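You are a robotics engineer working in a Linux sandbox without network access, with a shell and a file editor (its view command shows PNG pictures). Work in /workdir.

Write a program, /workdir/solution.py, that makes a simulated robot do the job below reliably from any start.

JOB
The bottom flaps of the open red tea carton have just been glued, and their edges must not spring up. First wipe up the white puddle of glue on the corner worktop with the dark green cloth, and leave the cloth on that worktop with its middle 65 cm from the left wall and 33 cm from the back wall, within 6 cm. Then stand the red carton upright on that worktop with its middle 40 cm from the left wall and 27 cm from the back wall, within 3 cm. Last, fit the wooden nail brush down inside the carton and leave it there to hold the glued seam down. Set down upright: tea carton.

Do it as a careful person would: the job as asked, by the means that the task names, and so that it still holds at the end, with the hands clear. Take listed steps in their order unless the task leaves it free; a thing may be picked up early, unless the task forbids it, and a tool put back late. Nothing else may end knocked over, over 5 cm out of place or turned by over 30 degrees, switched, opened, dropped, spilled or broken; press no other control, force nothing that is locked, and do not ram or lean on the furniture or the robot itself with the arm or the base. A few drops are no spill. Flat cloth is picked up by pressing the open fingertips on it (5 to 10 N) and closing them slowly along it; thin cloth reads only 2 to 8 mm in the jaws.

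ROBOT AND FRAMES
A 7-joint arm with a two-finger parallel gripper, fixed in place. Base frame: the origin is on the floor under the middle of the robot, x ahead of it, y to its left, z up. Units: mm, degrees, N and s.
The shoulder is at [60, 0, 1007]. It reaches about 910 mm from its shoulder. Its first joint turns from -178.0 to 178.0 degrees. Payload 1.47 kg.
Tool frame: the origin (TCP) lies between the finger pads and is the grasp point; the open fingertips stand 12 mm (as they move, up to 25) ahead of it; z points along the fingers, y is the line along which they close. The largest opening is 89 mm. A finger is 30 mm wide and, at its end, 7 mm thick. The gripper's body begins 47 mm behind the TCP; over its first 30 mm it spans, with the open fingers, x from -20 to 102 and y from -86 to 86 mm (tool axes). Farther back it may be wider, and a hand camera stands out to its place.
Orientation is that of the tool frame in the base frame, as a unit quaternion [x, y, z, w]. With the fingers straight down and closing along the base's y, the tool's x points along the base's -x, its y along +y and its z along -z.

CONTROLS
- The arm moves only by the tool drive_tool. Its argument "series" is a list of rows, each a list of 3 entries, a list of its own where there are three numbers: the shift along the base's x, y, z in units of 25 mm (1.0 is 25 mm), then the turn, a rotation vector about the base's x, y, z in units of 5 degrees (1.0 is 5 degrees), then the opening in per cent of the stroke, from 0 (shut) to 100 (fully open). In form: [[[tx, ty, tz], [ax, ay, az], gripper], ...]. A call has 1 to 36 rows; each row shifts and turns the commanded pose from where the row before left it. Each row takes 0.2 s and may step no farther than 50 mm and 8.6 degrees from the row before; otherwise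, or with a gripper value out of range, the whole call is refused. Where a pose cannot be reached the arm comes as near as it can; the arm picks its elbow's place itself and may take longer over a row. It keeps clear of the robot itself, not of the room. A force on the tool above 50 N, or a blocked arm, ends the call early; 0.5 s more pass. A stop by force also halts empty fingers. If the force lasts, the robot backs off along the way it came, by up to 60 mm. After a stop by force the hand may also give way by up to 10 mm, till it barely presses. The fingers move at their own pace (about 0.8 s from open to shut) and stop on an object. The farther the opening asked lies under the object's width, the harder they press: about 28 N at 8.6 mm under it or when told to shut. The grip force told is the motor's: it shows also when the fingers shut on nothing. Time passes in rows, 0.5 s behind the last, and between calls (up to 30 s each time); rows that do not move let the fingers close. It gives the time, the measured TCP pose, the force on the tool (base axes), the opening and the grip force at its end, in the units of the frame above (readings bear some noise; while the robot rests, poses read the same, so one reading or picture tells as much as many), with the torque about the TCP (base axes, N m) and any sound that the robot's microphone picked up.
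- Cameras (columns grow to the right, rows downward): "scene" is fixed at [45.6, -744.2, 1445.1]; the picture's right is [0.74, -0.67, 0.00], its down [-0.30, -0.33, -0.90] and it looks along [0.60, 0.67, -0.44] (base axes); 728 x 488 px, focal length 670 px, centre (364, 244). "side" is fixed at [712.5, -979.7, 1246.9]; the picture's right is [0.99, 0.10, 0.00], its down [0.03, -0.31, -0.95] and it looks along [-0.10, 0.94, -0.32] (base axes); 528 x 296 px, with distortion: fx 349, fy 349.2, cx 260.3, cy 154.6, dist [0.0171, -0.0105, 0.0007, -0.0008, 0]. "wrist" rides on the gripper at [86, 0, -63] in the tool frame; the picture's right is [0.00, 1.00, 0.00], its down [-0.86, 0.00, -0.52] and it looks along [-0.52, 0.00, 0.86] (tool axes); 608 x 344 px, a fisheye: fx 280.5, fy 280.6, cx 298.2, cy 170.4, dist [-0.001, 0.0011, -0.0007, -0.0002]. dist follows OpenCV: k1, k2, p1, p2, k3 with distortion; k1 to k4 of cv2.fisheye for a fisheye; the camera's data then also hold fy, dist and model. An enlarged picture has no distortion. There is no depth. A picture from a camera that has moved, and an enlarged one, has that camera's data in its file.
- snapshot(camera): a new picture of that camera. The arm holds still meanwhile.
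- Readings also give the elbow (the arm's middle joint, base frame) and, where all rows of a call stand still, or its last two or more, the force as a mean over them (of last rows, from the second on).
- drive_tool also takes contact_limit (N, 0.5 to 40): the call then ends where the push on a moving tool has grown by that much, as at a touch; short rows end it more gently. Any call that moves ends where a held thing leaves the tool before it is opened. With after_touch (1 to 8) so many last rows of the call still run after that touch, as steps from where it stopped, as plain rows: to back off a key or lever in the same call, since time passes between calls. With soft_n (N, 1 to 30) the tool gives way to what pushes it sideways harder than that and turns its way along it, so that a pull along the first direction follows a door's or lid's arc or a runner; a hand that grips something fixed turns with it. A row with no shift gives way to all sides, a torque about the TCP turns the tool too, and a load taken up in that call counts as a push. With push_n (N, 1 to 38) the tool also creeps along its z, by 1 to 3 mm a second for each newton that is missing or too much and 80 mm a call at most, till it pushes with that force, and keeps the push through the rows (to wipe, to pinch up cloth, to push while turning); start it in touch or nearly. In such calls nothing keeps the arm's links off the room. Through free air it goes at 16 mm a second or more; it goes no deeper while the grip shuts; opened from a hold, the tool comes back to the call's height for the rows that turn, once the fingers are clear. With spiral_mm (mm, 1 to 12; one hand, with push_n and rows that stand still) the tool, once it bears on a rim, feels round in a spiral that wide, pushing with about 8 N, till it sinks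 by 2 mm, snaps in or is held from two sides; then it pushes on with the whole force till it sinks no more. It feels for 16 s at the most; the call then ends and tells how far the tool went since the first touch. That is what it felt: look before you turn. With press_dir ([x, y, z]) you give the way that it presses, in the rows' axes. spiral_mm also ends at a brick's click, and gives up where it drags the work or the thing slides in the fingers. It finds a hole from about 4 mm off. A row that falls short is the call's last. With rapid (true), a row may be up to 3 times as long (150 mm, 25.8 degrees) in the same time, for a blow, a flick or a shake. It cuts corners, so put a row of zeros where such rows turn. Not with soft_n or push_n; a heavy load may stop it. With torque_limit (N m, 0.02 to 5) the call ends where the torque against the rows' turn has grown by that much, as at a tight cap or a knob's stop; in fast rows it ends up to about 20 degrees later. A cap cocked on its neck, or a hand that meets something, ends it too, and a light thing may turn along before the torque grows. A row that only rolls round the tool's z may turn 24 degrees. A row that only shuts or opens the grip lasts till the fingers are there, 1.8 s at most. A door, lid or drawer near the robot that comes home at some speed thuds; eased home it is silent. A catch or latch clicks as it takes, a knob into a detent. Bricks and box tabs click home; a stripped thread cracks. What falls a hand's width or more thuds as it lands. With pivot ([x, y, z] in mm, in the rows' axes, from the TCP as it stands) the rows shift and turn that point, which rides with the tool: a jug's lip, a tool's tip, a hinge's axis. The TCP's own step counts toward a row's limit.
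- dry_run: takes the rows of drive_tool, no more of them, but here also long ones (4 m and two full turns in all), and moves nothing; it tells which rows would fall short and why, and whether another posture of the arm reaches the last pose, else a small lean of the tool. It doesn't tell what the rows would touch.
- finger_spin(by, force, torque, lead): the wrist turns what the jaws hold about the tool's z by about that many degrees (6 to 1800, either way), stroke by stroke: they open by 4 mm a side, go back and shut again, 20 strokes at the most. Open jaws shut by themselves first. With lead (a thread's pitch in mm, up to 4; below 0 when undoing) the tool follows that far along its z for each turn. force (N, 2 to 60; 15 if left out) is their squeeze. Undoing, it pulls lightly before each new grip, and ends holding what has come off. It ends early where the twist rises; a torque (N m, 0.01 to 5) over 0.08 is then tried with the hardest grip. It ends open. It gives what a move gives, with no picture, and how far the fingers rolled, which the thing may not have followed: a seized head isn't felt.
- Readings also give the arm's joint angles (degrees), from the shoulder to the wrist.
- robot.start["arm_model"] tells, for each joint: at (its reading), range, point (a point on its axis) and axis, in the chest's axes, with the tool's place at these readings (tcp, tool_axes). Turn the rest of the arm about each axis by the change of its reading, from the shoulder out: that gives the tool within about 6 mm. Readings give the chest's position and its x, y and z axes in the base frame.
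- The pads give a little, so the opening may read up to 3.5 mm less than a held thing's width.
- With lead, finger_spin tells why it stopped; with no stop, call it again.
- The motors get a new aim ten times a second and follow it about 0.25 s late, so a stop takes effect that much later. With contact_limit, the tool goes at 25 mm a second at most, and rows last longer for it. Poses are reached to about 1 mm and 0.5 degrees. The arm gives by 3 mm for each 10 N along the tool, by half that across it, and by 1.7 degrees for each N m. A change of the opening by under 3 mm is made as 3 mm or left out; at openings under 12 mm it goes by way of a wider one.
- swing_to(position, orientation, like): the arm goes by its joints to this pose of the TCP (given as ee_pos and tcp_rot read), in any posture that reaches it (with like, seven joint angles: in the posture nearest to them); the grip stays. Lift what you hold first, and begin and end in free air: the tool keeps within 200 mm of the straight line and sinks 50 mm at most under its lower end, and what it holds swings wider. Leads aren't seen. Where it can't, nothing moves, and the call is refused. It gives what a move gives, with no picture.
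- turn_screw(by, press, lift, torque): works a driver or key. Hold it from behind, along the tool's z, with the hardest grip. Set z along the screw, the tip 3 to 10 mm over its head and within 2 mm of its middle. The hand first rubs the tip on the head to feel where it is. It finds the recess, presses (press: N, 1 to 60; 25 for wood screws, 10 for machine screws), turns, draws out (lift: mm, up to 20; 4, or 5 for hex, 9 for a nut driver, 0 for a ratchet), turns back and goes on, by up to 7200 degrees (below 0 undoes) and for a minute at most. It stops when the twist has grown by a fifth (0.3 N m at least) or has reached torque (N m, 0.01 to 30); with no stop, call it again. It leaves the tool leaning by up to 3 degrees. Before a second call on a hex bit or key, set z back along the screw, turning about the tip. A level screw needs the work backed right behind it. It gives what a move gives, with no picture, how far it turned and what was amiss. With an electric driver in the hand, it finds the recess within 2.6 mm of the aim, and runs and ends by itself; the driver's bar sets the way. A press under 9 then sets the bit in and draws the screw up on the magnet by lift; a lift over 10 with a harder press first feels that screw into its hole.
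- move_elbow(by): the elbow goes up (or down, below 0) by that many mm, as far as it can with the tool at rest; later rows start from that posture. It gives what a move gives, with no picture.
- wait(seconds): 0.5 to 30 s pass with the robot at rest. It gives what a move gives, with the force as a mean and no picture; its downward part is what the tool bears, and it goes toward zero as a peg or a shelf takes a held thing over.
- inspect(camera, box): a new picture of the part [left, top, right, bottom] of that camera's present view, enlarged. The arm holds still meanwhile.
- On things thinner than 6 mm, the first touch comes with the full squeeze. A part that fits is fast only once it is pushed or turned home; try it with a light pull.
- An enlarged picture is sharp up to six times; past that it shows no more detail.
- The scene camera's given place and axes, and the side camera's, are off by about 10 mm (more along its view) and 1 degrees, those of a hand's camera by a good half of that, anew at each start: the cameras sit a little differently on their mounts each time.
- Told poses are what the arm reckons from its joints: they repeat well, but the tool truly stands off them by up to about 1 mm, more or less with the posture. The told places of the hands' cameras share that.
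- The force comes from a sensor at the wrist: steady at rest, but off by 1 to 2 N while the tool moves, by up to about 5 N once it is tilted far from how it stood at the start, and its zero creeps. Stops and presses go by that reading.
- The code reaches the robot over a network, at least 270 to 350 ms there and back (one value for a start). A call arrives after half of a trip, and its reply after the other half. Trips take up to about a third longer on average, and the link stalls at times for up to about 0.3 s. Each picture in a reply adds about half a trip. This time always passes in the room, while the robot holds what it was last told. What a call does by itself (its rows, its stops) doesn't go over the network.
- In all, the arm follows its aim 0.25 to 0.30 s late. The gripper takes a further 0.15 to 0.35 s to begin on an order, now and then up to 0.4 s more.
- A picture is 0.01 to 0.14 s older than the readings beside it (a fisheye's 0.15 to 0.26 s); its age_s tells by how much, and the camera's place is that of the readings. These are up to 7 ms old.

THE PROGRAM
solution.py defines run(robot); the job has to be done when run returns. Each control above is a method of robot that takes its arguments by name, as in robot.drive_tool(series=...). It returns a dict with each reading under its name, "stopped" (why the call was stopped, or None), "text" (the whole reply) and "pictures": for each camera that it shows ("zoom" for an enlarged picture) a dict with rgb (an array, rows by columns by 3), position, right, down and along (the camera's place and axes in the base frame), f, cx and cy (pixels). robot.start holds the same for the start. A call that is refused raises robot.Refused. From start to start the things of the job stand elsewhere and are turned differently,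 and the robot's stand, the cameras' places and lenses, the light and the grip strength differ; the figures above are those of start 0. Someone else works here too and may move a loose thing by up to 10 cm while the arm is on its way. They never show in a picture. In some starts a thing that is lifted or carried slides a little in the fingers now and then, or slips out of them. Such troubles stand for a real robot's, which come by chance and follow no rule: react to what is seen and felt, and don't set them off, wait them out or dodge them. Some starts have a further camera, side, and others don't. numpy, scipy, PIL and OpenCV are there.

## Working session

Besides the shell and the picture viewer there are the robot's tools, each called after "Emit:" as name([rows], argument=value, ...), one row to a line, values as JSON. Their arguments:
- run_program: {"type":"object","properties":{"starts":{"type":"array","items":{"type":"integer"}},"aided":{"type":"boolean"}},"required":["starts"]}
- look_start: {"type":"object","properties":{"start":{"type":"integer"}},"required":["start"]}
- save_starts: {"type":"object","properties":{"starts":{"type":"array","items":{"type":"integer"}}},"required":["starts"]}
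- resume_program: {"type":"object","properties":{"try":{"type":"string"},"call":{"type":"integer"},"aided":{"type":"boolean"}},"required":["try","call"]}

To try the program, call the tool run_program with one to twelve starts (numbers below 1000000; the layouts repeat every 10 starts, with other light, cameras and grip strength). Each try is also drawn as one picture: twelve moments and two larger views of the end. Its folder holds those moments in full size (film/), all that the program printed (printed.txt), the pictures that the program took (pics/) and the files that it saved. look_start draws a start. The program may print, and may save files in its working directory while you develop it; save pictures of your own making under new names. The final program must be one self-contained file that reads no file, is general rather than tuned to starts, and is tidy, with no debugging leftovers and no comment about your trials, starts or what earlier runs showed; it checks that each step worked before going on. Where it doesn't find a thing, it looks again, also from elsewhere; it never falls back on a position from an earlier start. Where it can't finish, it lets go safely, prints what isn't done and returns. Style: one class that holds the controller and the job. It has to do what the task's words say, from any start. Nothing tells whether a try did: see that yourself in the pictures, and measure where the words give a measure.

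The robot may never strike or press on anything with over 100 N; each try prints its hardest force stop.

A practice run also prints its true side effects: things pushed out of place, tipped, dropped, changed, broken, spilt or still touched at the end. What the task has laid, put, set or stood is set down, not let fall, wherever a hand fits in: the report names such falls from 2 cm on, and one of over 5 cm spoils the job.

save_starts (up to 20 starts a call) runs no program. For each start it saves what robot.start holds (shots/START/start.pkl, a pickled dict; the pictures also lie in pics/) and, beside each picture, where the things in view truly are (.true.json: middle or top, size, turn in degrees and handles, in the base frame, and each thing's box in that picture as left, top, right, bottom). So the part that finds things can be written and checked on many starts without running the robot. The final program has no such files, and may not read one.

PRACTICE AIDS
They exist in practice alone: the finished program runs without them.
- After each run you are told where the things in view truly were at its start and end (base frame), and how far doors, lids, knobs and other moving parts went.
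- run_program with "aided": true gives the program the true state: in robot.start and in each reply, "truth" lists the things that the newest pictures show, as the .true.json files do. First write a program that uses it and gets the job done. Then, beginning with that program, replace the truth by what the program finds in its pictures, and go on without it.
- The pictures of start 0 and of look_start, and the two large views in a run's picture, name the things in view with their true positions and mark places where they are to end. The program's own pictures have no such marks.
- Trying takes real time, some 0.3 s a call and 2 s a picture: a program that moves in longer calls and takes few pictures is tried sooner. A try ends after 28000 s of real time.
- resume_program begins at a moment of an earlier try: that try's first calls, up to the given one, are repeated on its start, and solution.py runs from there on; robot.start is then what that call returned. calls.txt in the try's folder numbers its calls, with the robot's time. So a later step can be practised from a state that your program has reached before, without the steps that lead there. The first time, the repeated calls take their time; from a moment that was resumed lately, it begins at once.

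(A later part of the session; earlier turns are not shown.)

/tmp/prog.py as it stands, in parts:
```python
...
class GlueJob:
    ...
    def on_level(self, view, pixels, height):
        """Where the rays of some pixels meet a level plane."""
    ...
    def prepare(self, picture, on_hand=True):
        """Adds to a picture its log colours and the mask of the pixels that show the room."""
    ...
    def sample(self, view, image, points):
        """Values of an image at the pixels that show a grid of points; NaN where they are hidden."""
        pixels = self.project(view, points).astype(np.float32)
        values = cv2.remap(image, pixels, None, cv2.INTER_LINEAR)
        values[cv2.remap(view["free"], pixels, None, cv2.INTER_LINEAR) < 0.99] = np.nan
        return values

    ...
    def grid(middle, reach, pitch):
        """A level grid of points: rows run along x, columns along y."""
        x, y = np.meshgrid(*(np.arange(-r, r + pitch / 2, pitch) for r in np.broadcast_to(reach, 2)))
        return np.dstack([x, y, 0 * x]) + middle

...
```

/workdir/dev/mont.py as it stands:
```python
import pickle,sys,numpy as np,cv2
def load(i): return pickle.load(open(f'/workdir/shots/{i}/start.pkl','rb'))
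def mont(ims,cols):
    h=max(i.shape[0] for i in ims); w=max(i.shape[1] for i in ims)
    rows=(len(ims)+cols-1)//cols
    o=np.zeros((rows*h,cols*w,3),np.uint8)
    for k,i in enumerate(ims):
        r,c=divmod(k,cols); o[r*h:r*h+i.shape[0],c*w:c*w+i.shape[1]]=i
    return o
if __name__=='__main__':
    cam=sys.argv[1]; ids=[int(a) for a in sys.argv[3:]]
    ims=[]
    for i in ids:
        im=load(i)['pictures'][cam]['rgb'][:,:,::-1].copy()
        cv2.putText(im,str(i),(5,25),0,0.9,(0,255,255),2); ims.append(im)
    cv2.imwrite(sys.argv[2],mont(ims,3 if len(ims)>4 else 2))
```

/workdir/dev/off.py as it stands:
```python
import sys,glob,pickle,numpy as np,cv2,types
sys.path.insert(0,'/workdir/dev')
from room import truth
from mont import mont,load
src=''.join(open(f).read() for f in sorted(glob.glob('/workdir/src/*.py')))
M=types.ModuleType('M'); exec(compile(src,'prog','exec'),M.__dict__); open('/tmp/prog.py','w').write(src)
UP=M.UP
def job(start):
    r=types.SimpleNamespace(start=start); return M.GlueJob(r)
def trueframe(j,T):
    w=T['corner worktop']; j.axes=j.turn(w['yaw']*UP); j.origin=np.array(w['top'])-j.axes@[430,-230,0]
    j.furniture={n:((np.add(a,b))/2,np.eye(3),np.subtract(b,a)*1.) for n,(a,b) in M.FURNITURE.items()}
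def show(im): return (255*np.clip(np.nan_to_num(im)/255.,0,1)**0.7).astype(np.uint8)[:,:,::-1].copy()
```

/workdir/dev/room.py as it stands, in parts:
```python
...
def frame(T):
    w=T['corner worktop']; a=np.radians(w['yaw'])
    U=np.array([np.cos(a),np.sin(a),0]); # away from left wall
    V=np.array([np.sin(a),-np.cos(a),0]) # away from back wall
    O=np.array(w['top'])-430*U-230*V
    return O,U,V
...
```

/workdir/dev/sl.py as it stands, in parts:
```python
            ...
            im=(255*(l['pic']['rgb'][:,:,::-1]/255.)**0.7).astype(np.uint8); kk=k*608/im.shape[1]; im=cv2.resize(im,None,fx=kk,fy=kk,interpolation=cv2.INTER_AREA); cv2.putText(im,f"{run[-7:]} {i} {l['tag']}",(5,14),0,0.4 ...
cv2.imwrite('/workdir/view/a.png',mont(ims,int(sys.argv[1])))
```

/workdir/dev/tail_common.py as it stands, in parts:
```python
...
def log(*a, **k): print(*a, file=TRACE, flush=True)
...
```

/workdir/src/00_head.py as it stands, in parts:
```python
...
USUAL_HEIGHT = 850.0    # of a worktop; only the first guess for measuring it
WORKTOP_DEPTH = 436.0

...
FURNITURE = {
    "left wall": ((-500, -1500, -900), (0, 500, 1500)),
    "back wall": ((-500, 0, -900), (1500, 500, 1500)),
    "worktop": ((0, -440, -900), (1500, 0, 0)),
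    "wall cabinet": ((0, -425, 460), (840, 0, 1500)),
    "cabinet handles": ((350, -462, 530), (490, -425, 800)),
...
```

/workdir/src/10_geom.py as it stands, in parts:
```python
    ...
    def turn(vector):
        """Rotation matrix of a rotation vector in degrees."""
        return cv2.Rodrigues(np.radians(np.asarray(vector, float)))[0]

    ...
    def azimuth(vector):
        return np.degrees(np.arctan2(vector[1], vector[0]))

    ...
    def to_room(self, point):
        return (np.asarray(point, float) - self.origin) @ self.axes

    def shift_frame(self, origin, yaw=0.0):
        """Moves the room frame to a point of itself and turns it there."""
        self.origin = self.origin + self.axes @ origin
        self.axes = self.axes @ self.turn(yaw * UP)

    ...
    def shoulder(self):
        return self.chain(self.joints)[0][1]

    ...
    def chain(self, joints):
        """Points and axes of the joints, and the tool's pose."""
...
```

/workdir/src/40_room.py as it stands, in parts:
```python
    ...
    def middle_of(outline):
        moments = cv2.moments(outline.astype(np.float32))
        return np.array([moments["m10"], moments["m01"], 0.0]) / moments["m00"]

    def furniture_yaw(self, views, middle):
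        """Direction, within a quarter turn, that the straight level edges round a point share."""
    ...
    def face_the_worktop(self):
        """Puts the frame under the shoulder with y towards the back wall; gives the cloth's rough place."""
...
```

```bash
cd /workdir && cat > src/45_room2.py <<'EOF'
    def white_patches(self, view):
        """Pixel outlines of flat, puddle-sized patches that are brighter than all round them, sharpest first."""
        blue = view["log"][..., 2]
        slope = np.hypot(*np.gradient(blue))
        hidden = cv2.dilate((view["free"] == 0).astype(np.uint8), np.ones((5, 5)), borderValue=1, borderType=cv2.BORDER_CONSTANT)
        found = []
        for level in np.arange(blue.max() - 0.2, np.median(blue), -0.12):
            for contour in cv2.findContours((blue > level).astype(np.uint8), cv2.RETR_EXTERNAL, cv2.CHAIN_APPROX_NONE)[0]:
                column, row = contour[:, 0].T
                if len(contour) < 40 or hidden[row, column].any():
                    continue
                outline = self.on_level(view, contour[:, 0], 0)[:, :2].astype(np.float32)
                area = cv2.contourArea(outline)
                round_enough = area > 0.88 * cv2.contourArea(cv2.convexHull(outline)) and area > 1.1 * cv2.minEnclosingCircle(outline)[1] ** 2
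                inner = view["log"][int(row.mean()), int(column.mean())]
                if 900 < area < 16000 and round_enough and np.ptp(inner) < 0.42:
                    found.append((np.percentile(slope[row, column], 20), contour[:, 0]))
        return [contour for sharpness, contour in sorted(found, key=lambda item: -item[0]) if sharpness > 0.08]

    def puddle_outline(self, view, near, within):
        """The puddle's edge in a picture, to a fraction of a pixel, or None."""
        for contour in self.white_patches(view):
            rough = self.on_level(view, contour, 0)
            if np.linalg.norm(self.middle_of(rough[:, :2]) - near) < within:
                smooth = ndimage.gaussian_filter1d(contour.astype(float), 2, axis=0, mode="wrap")
                normal = (np.roll(smooth, 1, axis=0) - np.roll(smooth, -1, axis=0))[:, ::-1] * (1, -1)
                normal /= np.linalg.norm(normal, axis=1, keepdims=True) + 1e-9
                offsets = np.linspace(-4, 4, 17)
                rays = (smooth[:, None] + offsets[:, None] * normal[:, None]).astype(np.float32)
                steps = np.diff(cv2.remap(np.exp(view["log"][..., 2]), rays, None, cv2.INTER_LINEAR), axis=1) ** 2 + 1e-6
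                return smooth + normal * (steps @ (offsets[1:] - 0.25) / steps.sum(axis=1))[:, None]
        return None

    def find_puddle(self, views):
        """Rough place of the white patch that most pictures agree on."""
        places = [[self.middle_of(self.on_level(view, contour, 0)[:, :2]) for contour in self.white_patches(view)[:8]] for view in views]
        best, most = None, 1.0
        for place in itertools.chain(*places):
            votes = sum(max([np.exp(-np.linalg.norm(other - place) / 80) for other in seen], default=0) for seen in places)
            if votes > most and np.linalg.norm(place[:2] - self.shoulder[:2]) < 800:
                best, most = place, votes
        return best

    def calibrate(self, views, puddle):
        """Finds the worktop's height and how the hand camera truly sits: so that all pictures show one puddle."""
        sights = [(view, self.puddle_outline(view, puddle, 60)) for view in views]
        sights = [(view, pixels) for view, pixels in sights if pixels is not None]
        if len(sights) < 2:
            raise RuntimeError("the puddle is not seen from two sides")

        def shapes(guess):
            self.camera_error = guess[:6]
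            rows = []
            for view, pixels in sights:
                m = cv2.moments(self.on_level(view, pixels, guess[6])[:, :2].astype(np.float32))
                size = np.sqrt(m["m00"])
                rows.append([m["m10"] / m["m00"], m["m01"] / m["m00"], 0.4 * size,
                             4 * (m["mu20"] - m["mu02"]) / size ** 3, 8 * m["mu11"] / size ** 3])
            return np.array(rows)

        def misfit(guess):
            rows = shapes(guess)
            return np.r_[(rows - rows.mean(axis=0)).ravel() / 0.5, guess[:6] / (4, 4, 6, 0.6, 0.6, 0.6)]

        start = np.r_[self.camera_error, 0.0]
        fit = start + least_squares(lambda step: misfit(start + step - 10), np.full(7, 10.0), diff_step=0.005, loss="soft_l1", f_scale=2).x - 10
        rows = shapes(fit)
        self.residual = (rows - rows.mean(axis=0)).std(axis=0), len(sights)
        self.shift_frame(fit[6] * UP)
        return np.r_[np.median(rows[:, :2], axis=0), 0]

EOF
cat >> dev/off.py <<'EOF'
def loadrun(run):
    D=pickle.load(open(f'/workdir/runs/{run}/log.pkl','rb')); j=job(D['start']); V=[]
    for l in D['log']:
        j.state=l['state']; v=j.prepare(l['pic'],l['cam']=='wrist'); v['tag']=l['tag']; v['T']=l['T']; v['l']=l; V.append(v)
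    j.state=D['start']
    return j,V,D
RUNS=['011_start6','011_start9']+['012_start%d'%i for i in (0,1,2,3,4,5,7,8,11,13)]
def trueroom(j,T,p):
    w=T['corner worktop']; A=j.turn(w['yaw']*UP); O=np.array(w['top'])-A@[430,-230,0]
    return (j.origin+j.axes@p-O)@A
EOF
cat > /tmp/t4.py <<'EOF'
from off import *
import time
np.set_printoptions(suppress=True,linewidth=200)
for run in RUNS:
    j,V,D=loadrun(run); T=V[-1]['T']; t=time.time()
    j.face_the_worktop(); F=[j.prepare(D['start']['pictures']['wrist'])]+[v for v in V if v['tag']=='first' and v['on_hand']]
    p=j.find_puddle(F); p1=j.calibrate(F,p); a=trueroom(j,T,p1); n=j.residual[1]
    p2=j.calibrate(F+[v for v in V if v['tag']=='cal'],p1)
    print(run,a.round(1),n,trueroom(j,T,p2).round(1),j.camera_error.round(1),j.residual[0].round(2),j.residual[1],round(time.time()-t,1))
EOF
PYTHONPATH=dev python /tmp/t4.py
```

```text
Traceback (most recent call last):
  File "/tmp/t4.py", line 1, in <module>
    from off import *
  File "/workdir/dev/off.py", line 1, in <module>
    import sys,glob,pickle,numpy as np,cv2,types
ModuleNotFoundError: No module named 'cv2'
```

```bash
cd /workdir && echo $PYTHONPATH; cat > dev/py <<'EOF'
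#!/bin/bash
PYTHONPATH=/workdir/dev:$PYTHONPATH exec python "$@"
EOF
chmod +x dev/py; dev/py /tmp/t4.py
```

```text
011_start6 [ 455.6 -326.4    2. ] 3 [ 454.6 -325.4   -0.9] [ 3.  -3.1 11.4  0.1 -0.2  0.5] [0.18 0.15 0.08 0.08 0.12] 8 0.3
011_start9 [ 454.6 -330.8    6.4] 4 [ 455.3 -325.4   -0.9] [ 4.6 -7.  11.2  0.3 -0.2  0. ] [0.12 0.13 0.18 0.1  0.12] 8 0.3
012_start0 [ 457.7 -327.3    1.2] 4 [ 457.3 -326.1   -0.3] [-2.3 -3.3  5.9 -0.3 -0.3 -0.1] [0.16 0.15 0.11 0.18 0.14] 9 0.3
012_start1 [ 456.6 -325.6   -3.7] 4 [ 456.3 -327.4    0.1] [ 3.8  1.2 11.4  0.1  0.1 -0.1] [0.2  0.12 0.1  0.08 0.11] 9 0.3
012_start2 [ 455.6 -323.9   -1.9] 3 [ 455.4 -324.7   -0.5] [ 4.   0.8 -7.7  0.6 -0.2 -0.3] [0.11 0.18 0.1  0.16 0.18] 8 0.3
012_start3 [ 454.  -330.2    5.2] 4 [ 454.2 -327.2   -0.5] [-4.  -3.  -0.  -0.1 -0.2 -0.1] [0.13 0.11 0.12 0.18 0.19] 9 0.3
012_start4 [ 456.8 -328.4    2.2] 3 [ 456.8 -326.5   -1.5] [ 2.2 -1.7 -2.9  0.7 -0.   0.3] [0.12 0.14 0.15 0.1  0.12] 8 0.3
012_start5 [ 453.3 -329.2    1.5] 3 [ 454.9 -327.3   -2.4] [ 1.6 -2.1  2.9 -0.5 -0.1 -0.3] [0.11 0.1  0.14 0.21 0.19] 8 0.3
012_start7 [ 454.8 -323.4   -7.4] 4 [ 456.4 -326.5   -1.7] [-3.5  3.9 -6.5  0.7 -0.7 -0.1] [0.14 0.16 0.08 0.16 0.17] 9 0.3
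012_start8 [ 455.9 -326.8    1.6] 4 [ 455.2 -325.    -1.4] [ 1.7 -1.9 -4.   0.2 -0.5 -0.4] [0.23 0.08 0.14 0.07 0.12] 9 0.3
012_start11 [ 457.6 -322.4   -4.9] 4 [ 457.1 -325.7   -0.3] [ -8.    4.6 -21.5   0.4  -0.    0.2] [0.1  0.13 0.1  0.14 0.19] 9 0.3
012_start13 [ 457.2 -325.7   -0.3] 4 [ 456.6 -326.1    0.4] [-7.6  0.3 -5.7  0.3  0.1 -0.2] [0.29 0.11 0.07 0.1  0.13] 9 0.3
```

```bash
cd /workdir && sed -i 's|(4, 4, 6, 0.6, 0.6, 0.6)|(4, 4, 10, 0.6, 0.6, 0.6)|' src/45_room2.py && cat >> dev/off.py <<'EOF'
def calibrated(run):
    j,V,D=loadrun(run); j.face_the_worktop()
    F=[j.prepare(D['start']['pictures']['wrist'])]+[v for v in V if v['tag']=='first' and v['on_hand']]
    p=j.calibrate(F,j.find_puddle(F)); C=[v for v in V if v['tag']=='cal']; p=j.calibrate(F+C,p)
    return j,V,F,C,p
EOF
cat > /tmp/t5.py <<'EOF'
from off import *
import matplotlib; matplotlib.use('Agg'); import matplotlib.pyplot as plt, warnings; warnings.simplefilter('ignore')
fig,ax=plt.subplots(4,1,figsize=(14,11))
for run in RUNS:
    j,V,F,C,p=calibrated(run); trueframe(j,V[-1]['T'])
    def prof(base,along,across,lo,hi):
        t=np.arange(lo,hi,1.); pts=np.array(base)[None,None]+along[:,None]+t[None,:,None]*np.array(across)
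        a=np.vstack([j.sample(v,v['log'].mean(2),pts) for v in F+C]); g=a[:,4:]-a[:,:-4]
        return t[2:-2],np.nanmean(np.clip(g,-.5,.5),0),a
    s=lambda lo,hi,d:np.arange(lo,hi,6.)[:,None]*np.array(d)
    t,g,a=prof([0,0,0],s(-410,-100,[0,1,0]),[1,0,0],-80,120); ax[0].plot(t,g)
    t,g,a=prof([0,0,0],s(30,800,[1,0,0]),[0,1,0],-520,-360); ax[1].plot(t,g)
    t,g,a=prof([0,0,0],s(450,900,[1,0,0]),[0,1,0],-100,80); ax[2].plot(t,g)
    t,g,a=prof([0,0,0],s(60,300,[0,0,1]),[0,1,0],-100,80); ax[3].plot(t,g)
for a,n in zip(ax,['left foot','front','back foot','corner']): a.set_title(n); a.grid()
plt.tight_layout(); plt.savefig('/workdir/view/a.png',dpi=80)
EOF
dev/py /tmp/t5.py
```

```text
Traceback (most recent call last):
  File "/tmp/t5.py", line 2, in <module>
    import matplotlib; matplotlib.use('Agg'); import matplotlib.pyplot as plt, warnings; warnings.simplefilter('ignore')
    ^^^^^^^^^^^^^^^^^
ModuleNotFoundError: No module named 'matplotlib'
```

View /workdir/view/a.png

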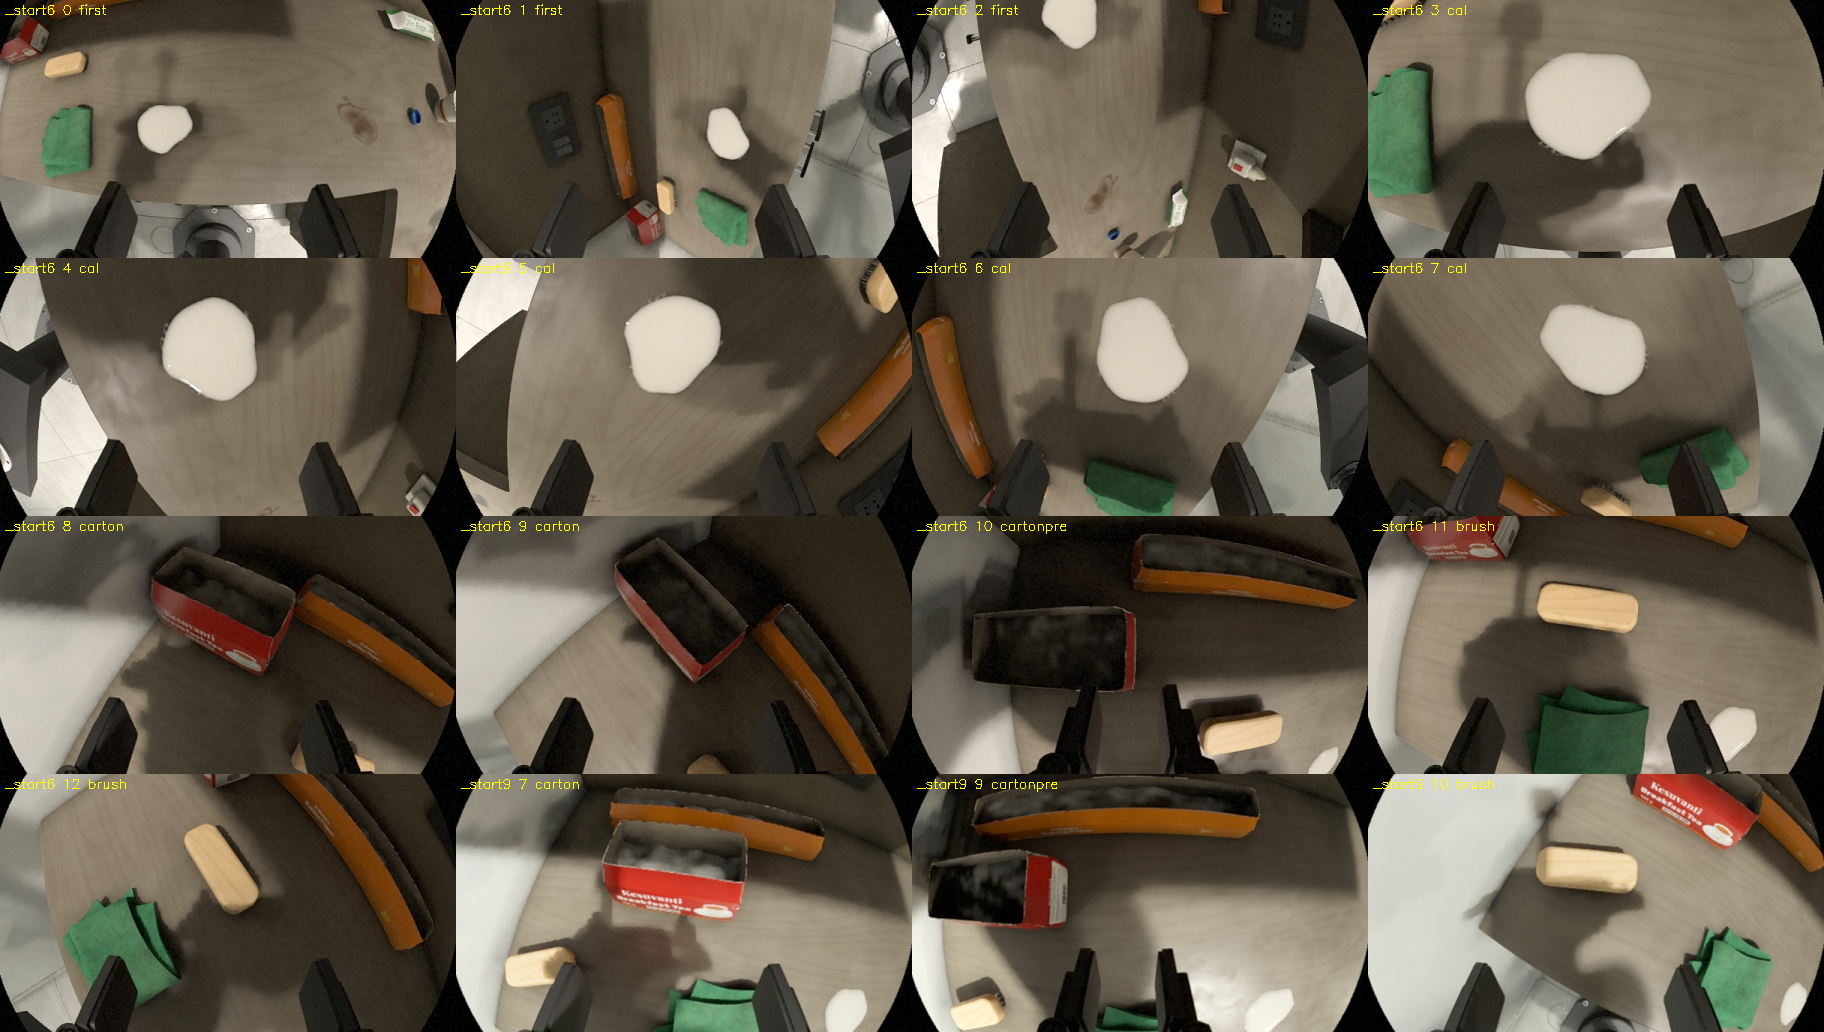

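```bash
cd /workdir && cat >> dev/off.py <<'EOF'
def plot(panels,out='/workdir/view/a.png',W=1000,H=190):
    ims=[]
    for name,curves in panels.items():
        im=np.full((H,W,3),255,np.uint8); x0=min(c[0].min() for c in curves); x1=max(c[0].max() for c in curves)
        y0=min(np.nanmin(c[1]) for c in curves); y1=max(np.nanmax(c[1]) for c in curves)
        X=lambda x:(x-x0)/(x1-x0)*(W-1); Y=lambda y:(y1-y)/(y1-y0)*(H-16)+2
        st=20 if x1-x0<300 else 100
        for x in np.arange(np.ceil(x0/st)*st,x1,st): cv2.line(im,(int(X(x)),0),(int(X(x)),H),(220,220,220)); cv2.putText(im,'%d'%x,(int(X(x)),H-3),0,.4,(0,0,0))
        cv2.line(im,(0,int(Y(0))),(W,int(Y(0))),(150,150,150))
        for k,(x,y) in enumerate(curves):
            ok=np.isfinite(y); cv2.polylines(im,[np.c_[X(x[ok]),Y(y[ok])].astype(np.int32)],False,[int(c) for c in np.random.RandomState(k).randint(0,220,3)],1,cv2.LINE_AA)
        cv2.putText(im,'%s  %.2f..%.2f'%(name,y0,y1),(5,14),0,.5,(0,0,200)); ims.append(im)
    cv2.imwrite(out,np.vstack(ims))
EOF
cat > /tmp/t5.py <<'EOF'
from off import *
import warnings,collections; warnings.simplefilter('ignore')
P=collections.defaultdict(list)
for run in RUNS:
    j,V,F,C,p=calibrated(run); trueframe(j,V[-1]['T'])
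    def prof(along,across,lo,hi):
        t=np.arange(lo,hi,1.); pts=along[:,None]+t[None,:,None]*np.array(across)
        a=np.vstack([j.sample(v,v['log'][...,2].copy(),pts) for v in F+C]); g=a[:,6:]-a[:,:-6]
        return t[3:-3],np.nanmean(np.clip(g,-.5,.5),0)
    s=lambda lo,hi,d:np.arange(lo,hi,6.)[:,None]*np.array(d)
    P['left'].append(prof(s(-410,-100,[0,1,0]),[1,0,0],-80,120))
    P['front'].append(prof(s(30,800,[1,0,0]),[0,1,0],-520,-360))
    P['back'].append(prof(s(450,900,[1,0,0]),[0,1,0],-100,80))
    P['corner'].append(prof(s(60,300,[0,0,1]),[0,1,0],-100,80))
plot(P)
EOF
dev/py /tmp/t5.py
```

```text
(no output)
```

View /workdir/view/a.png

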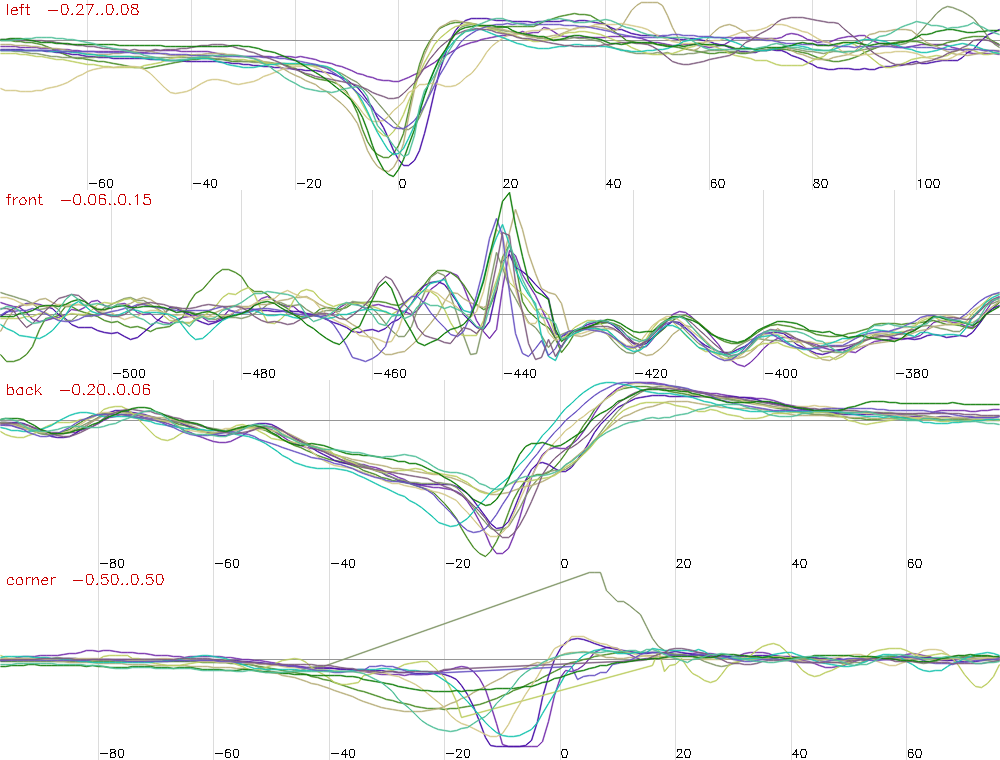

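```bash
cd /workdir && cat > src/47_room3.py <<'EOF'
    def profiles(self, views, shade, line, across, places):
        """For each picture, how a shade of its colours runs across a level line: one row for each point of the line."""
        points = line[:, None] + np.outer(places, across)
        return np.array([self.sample(view, view["log"] @ np.float32(shade), points) for view in views])

    @staticmethod
    def steps(profiles, width, limit=0.5):
        """Mean rise over a width at each place of some profiles, for each picture; 0 where little is seen."""
        level = ndimage.uniform_filter1d(np.nan_to_num(profiles), width, axis=2)
        level[ndimage.maximum_filter1d(np.isnan(profiles), width, axis=2)] = np.nan
        rise = np.clip(np.roll(level, -width // 2, axis=2) - np.roll(level, width // 2, axis=2), -limit, limit)
        rise[..., :width] = rise[..., -width:] = np.nan
        return np.nansum(rise, axis=1) / np.maximum(np.isfinite(rise).sum(axis=1), 0.4 * rise.shape[1])

    def find_walls(self, views, puddle):
        """Moves the frame's origin into the corner of the walls; gives the puddle's place in the new frame."""
        known = self.origin + self.axes @ puddle
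        self.shift_frame(puddle, self.furniture_yaw(views, puddle))
        x, y = np.eye(3)[:2]

        places = np.arange(self.shoulder[1] + 150, 0)
        along = np.outer(np.arange(-250, 300, 6), x)
        edge = np.abs(self.steps(self.profiles(views, (0, 0, 1), along, y, places), 4))
        front = places[np.argmax(np.sqrt(edge).mean(axis=0))]

        # The left wall is paler and less brown than the worktop.
        places = np.arange(-900, 0)
        along = np.outer(np.arange(front + 20, front + 330, 5), y)
        broad = self.steps(self.profiles(views, (-1, 0, 1.3), along, x, places), 40, 0.4).mean(axis=0)
        sharp = self.steps(self.profiles(views, (-0.5, 0, 1.5), along, x, places), 6).mean(axis=0)
        left = places[np.argmin(np.where(np.abs(places - places[np.argmin(broad)]) < 30, sharp, 0))]

        # The panel on the back wall is darker than the worktop, and stands about a worktop's depth off.
        places = np.arange(-45, 45) + front + WORKTOP_DEPTH - WALL_PANEL
        along = np.outer(np.arange(450, 900, 6) + left, x)
        foot = places[np.argmin(self.steps(self.profiles(views, (0.3, 0.4, 0.3), along, y, places), 6).mean(axis=0))]
        back = (foot + WALL_PANEL + front + WORKTOP_DEPTH) / 2

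        self.dbg = (broad.min(), np.min(broad[np.abs(np.arange(-900, 0) - left) > 70]), foot + WALL_PANEL - front - WORKTOP_DEPTH)
        self.shift_frame(np.array([left, back, 0.0]))
        self.furniture = {name: (np.add(low, high) / 2, np.eye(3), np.subtract(high, low)) for name, (low, high) in FURNITURE.items()}
        return self.to_room(known)

EOF
sed -i 's/^WORKTOP_DEPTH = 436.0/WORKTOP_DEPTH = 440.0\nWALL_PANEL = 10.0       # thickness of the panel on the back wall/' src/00_head.py
cat > /tmp/t6.py <<'EOF'
from off import *
np.set_printoptions(suppress=True,linewidth=200)
for run in RUNS:
    j,V,D=loadrun(run); j.face_the_worktop(); T=V[-1]['T']
    F=[j.prepare(D['start']['pictures']['wrist'])]+[v for v in V if v['tag']=='first' and v['on_hand']]
    p=j.calibrate(F,j.find_puddle(F)); p=j.find_walls(F,p)
    def err(): return [(trueroom(j,T,np.array(q))-q).round(1) for q in ([400,-270,0],)],round(j.azimuth(j.axes[:,0])-T['corner worktop']['yaw'],1),np.round(j.dbg,2)
    a=err(); C=[v for v in V if v['tag']=='cal']; p=j.calibrate(F+C,p); p=j.find_walls(F+C,p)
    print(run,*a,'|',*err())
EOF
dev/py /tmp/t6.py
```

```text
011_start6 [array([11.1, -7.9,  5. ])] -0.4 [-0.07 -0.06  0.  ] | [array([319.5,   4.4,  -1. ])] 0.0 [-0.09 -0.05  0.  ]
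011_start9 [array([-0.8, -4.5,  5.7])] -0.5 [-0.24 -0.1  -6.  ] | [array([-2.6,  1.7, -0.9])] -0.1 [-0.12 -0.09 -5.  ]
012_start0 [array([ 1.6, -5. ,  0.9])] 0.1 [-0.25 -0.11 12.  ] | [array([291.2,   6. ,  -0.3])] 0.1 [-0.12 -0.11 -1.  ]
012_start1 [array([ 1.3,  1.1, -1.2])] 0.2 [-0.17 -0.11  0.  ] | [array([323.1,   4.1,   0.2])] 0.2 [-0.1  -0.08  4.  ]
012_start2 [array([-4.3,  2.9, -2.6])] 0.3 [-0.22 -0.06  1.  ] | [array([-1.7,  1.4, -0.5])] 0.1 [-0.1  -0.09 -4.  ]
012_start3 [array([  3.8, -10.3,   5.1])] 0.3 [-0.14 -0.1   5.  ] | [array([318.2,   3.2,  -0.5])] 0.1 [-0.12 -0.06  3.  ]
012_start4 [array([-69.9,  -1.7,   2.5])] -0.3 [-0.13 -0.1  -2.  ] | [array([320.8,   2.7,  -1.5])] -0.1 [-0.12 -0.06  5.  ]
012_start5 [array([ 3.9, -3.6,  2.9])] -0.1 [ -0.26  -0.1  -10.  ] | [array([-2.9, -0.1, -2.4])] -0.2 [-0.11 -0.08 -3.  ]
012_start7 [array([-20.9,  -5.8,  -7.3])] -0.4 [-0.14 -0.11 27.  ] | [array([322.6,   3.1,  -1.7])] -0.2 [-0.11 -0.08  8.  ]
012_start8 [array([ 3.9, -9.4,  1.9])] 0.0 [-0.14 -0.12 15.  ] | [array([320.1,   5.8,  -1.4])] 0.0 [-0.13 -0.06  7.  ]
012_start11 [array([-2.7,  3.7, -3.9])] 0.2 [-0.25 -0.13  3.  ] | [array([-0.8,  0.4, -0.3])] -0.1 [-0.11 -0.1  -4.  ]
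012_start13 [array([ 0.9, -0.3, -0.2])] 0.3 [-0.25 -0.08 -3.  ] | [array([322.5,   2.2,   0.4])] 0.1 [-0.12 -0.11 -1.  ]
```

```bash
cd /workdir && cat > src/47_room3.py <<'EOF'
    def steps(self, views, shade, line, across, places, width):
        """Mean rise of a shade across a level line, for each picture and each place that the line may have.

        Also gives how much of the line each picture shows there. Coloured things are left out.
        """
        points = line[:, None] + np.outer(places, across)
        colours = np.array([self.sample(view, view["log"], points) for view in views])
        profiles = np.where(np.abs(colours[..., 0] - colours[..., 1]) < 0.35, colours @ shade, np.nan)
        level = ndimage.uniform_filter1d(np.nan_to_num(profiles), width, axis=2)
        level[ndimage.maximum_filter1d(np.isnan(profiles), width, axis=2, mode="constant", cval=True)] = np.nan
        rise = np.clip(np.roll(level, -width // 2, axis=2) - np.roll(level, width // 2, axis=2), -0.5, 0.5)
        seen = np.isfinite(rise).mean(axis=1)
        return np.nan_to_num(rise).mean(axis=1) / (seen + 1e-6), seen

    def find_walls(self, views, puddle):
        """Moves the frame's origin into the corner of the walls; gives the puddle's place in the new frame."""
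        def pooled(rise, seen):
            return (rise * seen).sum(axis=0) / (seen.sum(axis=0) + 0.4)

        known = self.origin + self.axes @ puddle
        self.shift_frame(puddle, self.furniture_yaw(views, puddle))
        x, y = np.eye(3)[:2]

        places = np.arange(self.shoulder[1] + 150, 0)
        rise, seen = self.steps(views, (0, 0, 1), np.outer(np.arange(-250, 300, 6), x), y, places, 4)
        front = places[np.argmax(pooled(np.sqrt(np.abs(rise)), seen))]

        # The left wall is paler and less brown than the worktop.
        places = np.arange(-900, -40)
        line = np.outer(np.arange(front + 15, front + 330, 5), y)
        broad = pooled(*self.steps(views, (-1, 0, 1.3), line, x, places, 30))
        sharp = pooled(*self.steps(views, (-0.5, 0, 1.5), line, x, places, 6))
        left = places[np.argmin(np.where(np.abs(places - places[np.argmin(broad)]) < 30, sharp, 0))]
        if broad.min() > -0.08:
            raise RuntimeError("the left wall is not to be seen")

        # The panel on the back wall is darker than the worktop, and stands about a worktop's depth off.
        places = np.arange(-30, 30) + front + WORKTOP_DEPTH - WALL_PANEL
        line = np.outer(np.arange(450, 900, 6) + left, x)
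        foot = places[np.argmin(pooled(*self.steps(views, (0.3, 0.4, 0.3), line, y, places, 6)))]
        back = (foot + WALL_PANEL + 2 * (front + WORKTOP_DEPTH)) / 3

        self.dbg = (broad.min(), np.min(broad[np.abs(np.arange(-900, -40) - left) > 60]), foot + WALL_PANEL - front - WORKTOP_DEPTH)
        self.shift_frame(np.array([left, back, 0.0]))
        self.furniture = {name: (np.add(low, high) / 2, np.eye(3), np.subtract(high, low)) for name, (low, high) in FURNITURE.items()}
        return self.to_room(known)

EOF
sed -i "s/and v\['on_hand'\]\]$/and v['on_hand']]+[v for v in V if v['tag']=='brush'][:1]/" /tmp/t6.py; dev/py /tmp/t6.py
```

```text
011_start6 [array([ 7.1, -1.1,  5. ])] -0.3 [ -0.25  -0.1  -12.  ] | [array([-2.4,  3.4, -1. ])] -0.1 [-0.25 -0.08 -3.  ]
011_start9 [array([  -2.2, -158.8,    5.7])] -0.5 [ -0.26  -0.05 -13.  ] | [array([  -3.8, -155.2,   -0.9])] -0.0 [-0.24 -0.05 -1.  ]
012_start0 [array([-0.5,  1.4,  0.9])] 0.2 [-0.28 -0.08 -2.  ] | [array([ 0.3,  4. , -0.3])] -0.0 [-0.28 -0.13 -6.  ]
012_start1 [array([  -0.9, -276.6,   -1.2])] 0.2 [ -0.18  -0.04 -11.  ] | [array([   0.9, -276.6,    0.2])] 0.2 [ -0.15  -0.03 -11.  ]
012_start2 [array([-2. ,  1.7, -0. ])] 0.2 [-0.3  -0.06 -2.  ] | [array([-1.7,  2.4, -0.5])] 0.1 [-0.3  -0.07 -3.  ]
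012_start3 [array([ 2.8, -2.8,  5.1])] 0.3 [-0.25 -0.05 -9.  ] | [array([-2.8, -0. , -0.5])] 0.1 [-0.25 -0.08 -4.  ]
012_start4 [array([  -3.2, -226.1,    2.5])] -0.4 [ -0.25  -0.09 -13.  ] | [array([  -3.1, -230.8,   -1.5])] 0.0 [ -0.2   -0.07 -24.  ]
012_start5 [array([-2.3,  0.2, -2. ])] -0.0 [-0.31 -0.07 -4.  ] | [array([-3. ,  0.1, -2.4])] -0.1 [-0.31 -0.06 -4.  ]
012_start7 [array([-1.5, -1.6,  0.2])] -0.1 [-0.27 -0.05 -2.  ] | [array([-0.4,  0.2, -1.1])] -0.2 [-0.27 -0.08 -3.  ]
012_start8 [array([-2.4,  1.1, -0. ])] 0.0 [-0.24 -0.09  0.  ] | [array([-2.7,  2.4, -0.5])] 0.0 [-0.24 -0.09 -2.  ]
012_start11 [array([  -0.7, -275.5,   -3.9])] 0.2 [-0.15 -0.05 -8.  ] | [array([   0.7, -276. ,   -0.3])] -0.1 [ -0.12  -0.04 -10.  ]
012_start13 [array([   2.3, -230.9,   -0.2])] 0.4 [ -0.23  -0.04 -24.  ] | [array([   2.8, -230.7,    0.4])] 0.1 [ -0.19  -0.03 -24.  ]
```

```bash
cd /workdir && python - <<'EOF'
s=open('src/47_room3.py').read()
s=s.replace("""        front = places[np.argmax(pooled(np.sqrt(np.abs(rise)), seen))]
""","""        edge = (np.sqrt(np.abs(rise)) * (seen > 0.15)).sum(axis=0)
        front = places[np.argmax(edge)]
        m = np.max(edge[np.abs(places - front) > 20]) / edge.max()
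""").replace("self.dbg = (","self.dbg = (m, ")
open('src/47_room3.py','w').write(s)
EOF
dev/py /tmp/t6.py
```

```text
011_start6 [array([ 7.1, -1.1,  5. ])] -0.3 [  0.87  -0.25  -0.1  -12.  ] | [array([-2.4,  3.4, -1. ])] -0.1 [ 0.64 -0.25 -0.08 -3.  ]
011_start9 [array([-0.8, -3.5,  5.7])] -0.5 [ 0.72 -0.31 -0.07 -6.  ] | [array([-3.7,  2.5, -0.9])] -0.0 [ 0.72 -0.31 -0.09 -5.  ]
012_start0 [array([-0.5,  0.7,  0.9])] 0.2 [ 0.53 -0.28 -0.08 -1.  ] | [array([ 0.3,  4. , -0.3])] -0.0 [ 0.56 -0.28 -0.13 -6.  ]
012_start1 [array([-1.7,  1.8, -1.2])] 0.2 [ 0.81 -0.3  -0.06  2.  ] | [array([0.1, 0.4, 0.2])] 0.2 [ 0.62 -0.3  -0.06 -2.  ]
012_start2 [array([-2. ,  1.7, -0. ])] 0.2 [ 0.57 -0.3  -0.06 -2.  ] | [array([-1.7,  2.4, -0.5])] 0.1 [ 0.48 -0.3  -0.07 -3.  ]
012_start3 [array([  2.8, -11.5,   5.1])] 0.3 [ 0.75 -0.24 -0.05  4.  ] | [array([-2.8, -0. , -0.5])] 0.1 [ 0.63 -0.25 -0.08 -4.  ]
012_start4 [array([-1.8, -1.5,  2.5])] -0.4 [ 0.54 -0.25 -0.08 -2.  ] | [array([-3.3,  0.6, -1.5])] 0.0 [ 0.52 -0.26 -0.08  1.  ]
012_start5 [array([-2.3,  0.2, -2. ])] -0.0 [ 0.44 -0.31 -0.07 -4.  ] | [array([-3. ,  0.1, -2.4])] -0.1 [ 0.57 -0.31 -0.06 -4.  ]
012_start7 [array([-1.5, -2.3,  0.2])] -0.1 [ 0.68 -0.27 -0.05 -1.  ] | [array([-0.4,  0.2, -1.1])] -0.2 [ 0.56 -0.27 -0.08 -3.  ]
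012_start8 [array([-2.4,  1.1, -0. ])] 0.0 [ 0.54 -0.24 -0.09  0.  ] | [array([-1.7,  1.7, -0.5])] 0.0 [ 0.55 -0.24 -0.09 -1.  ]
012_start11 [array([-2.7,  3.2, -3.9])] 0.2 [ 0.75 -0.31 -0.05  3.  ] | [array([-0.8,  1. , -0.3])] -0.1 [ 0.73 -0.31 -0.05 -4.  ]
012_start13 [array([ 0.8,  0.5, -0.2])] 0.4 [ 0.72 -0.32 -0.04 -2.  ] | [array([1.4, 1.9, 0.4])] 0.2 [ 0.59 -0.31 -0.08 -7.  ]
```

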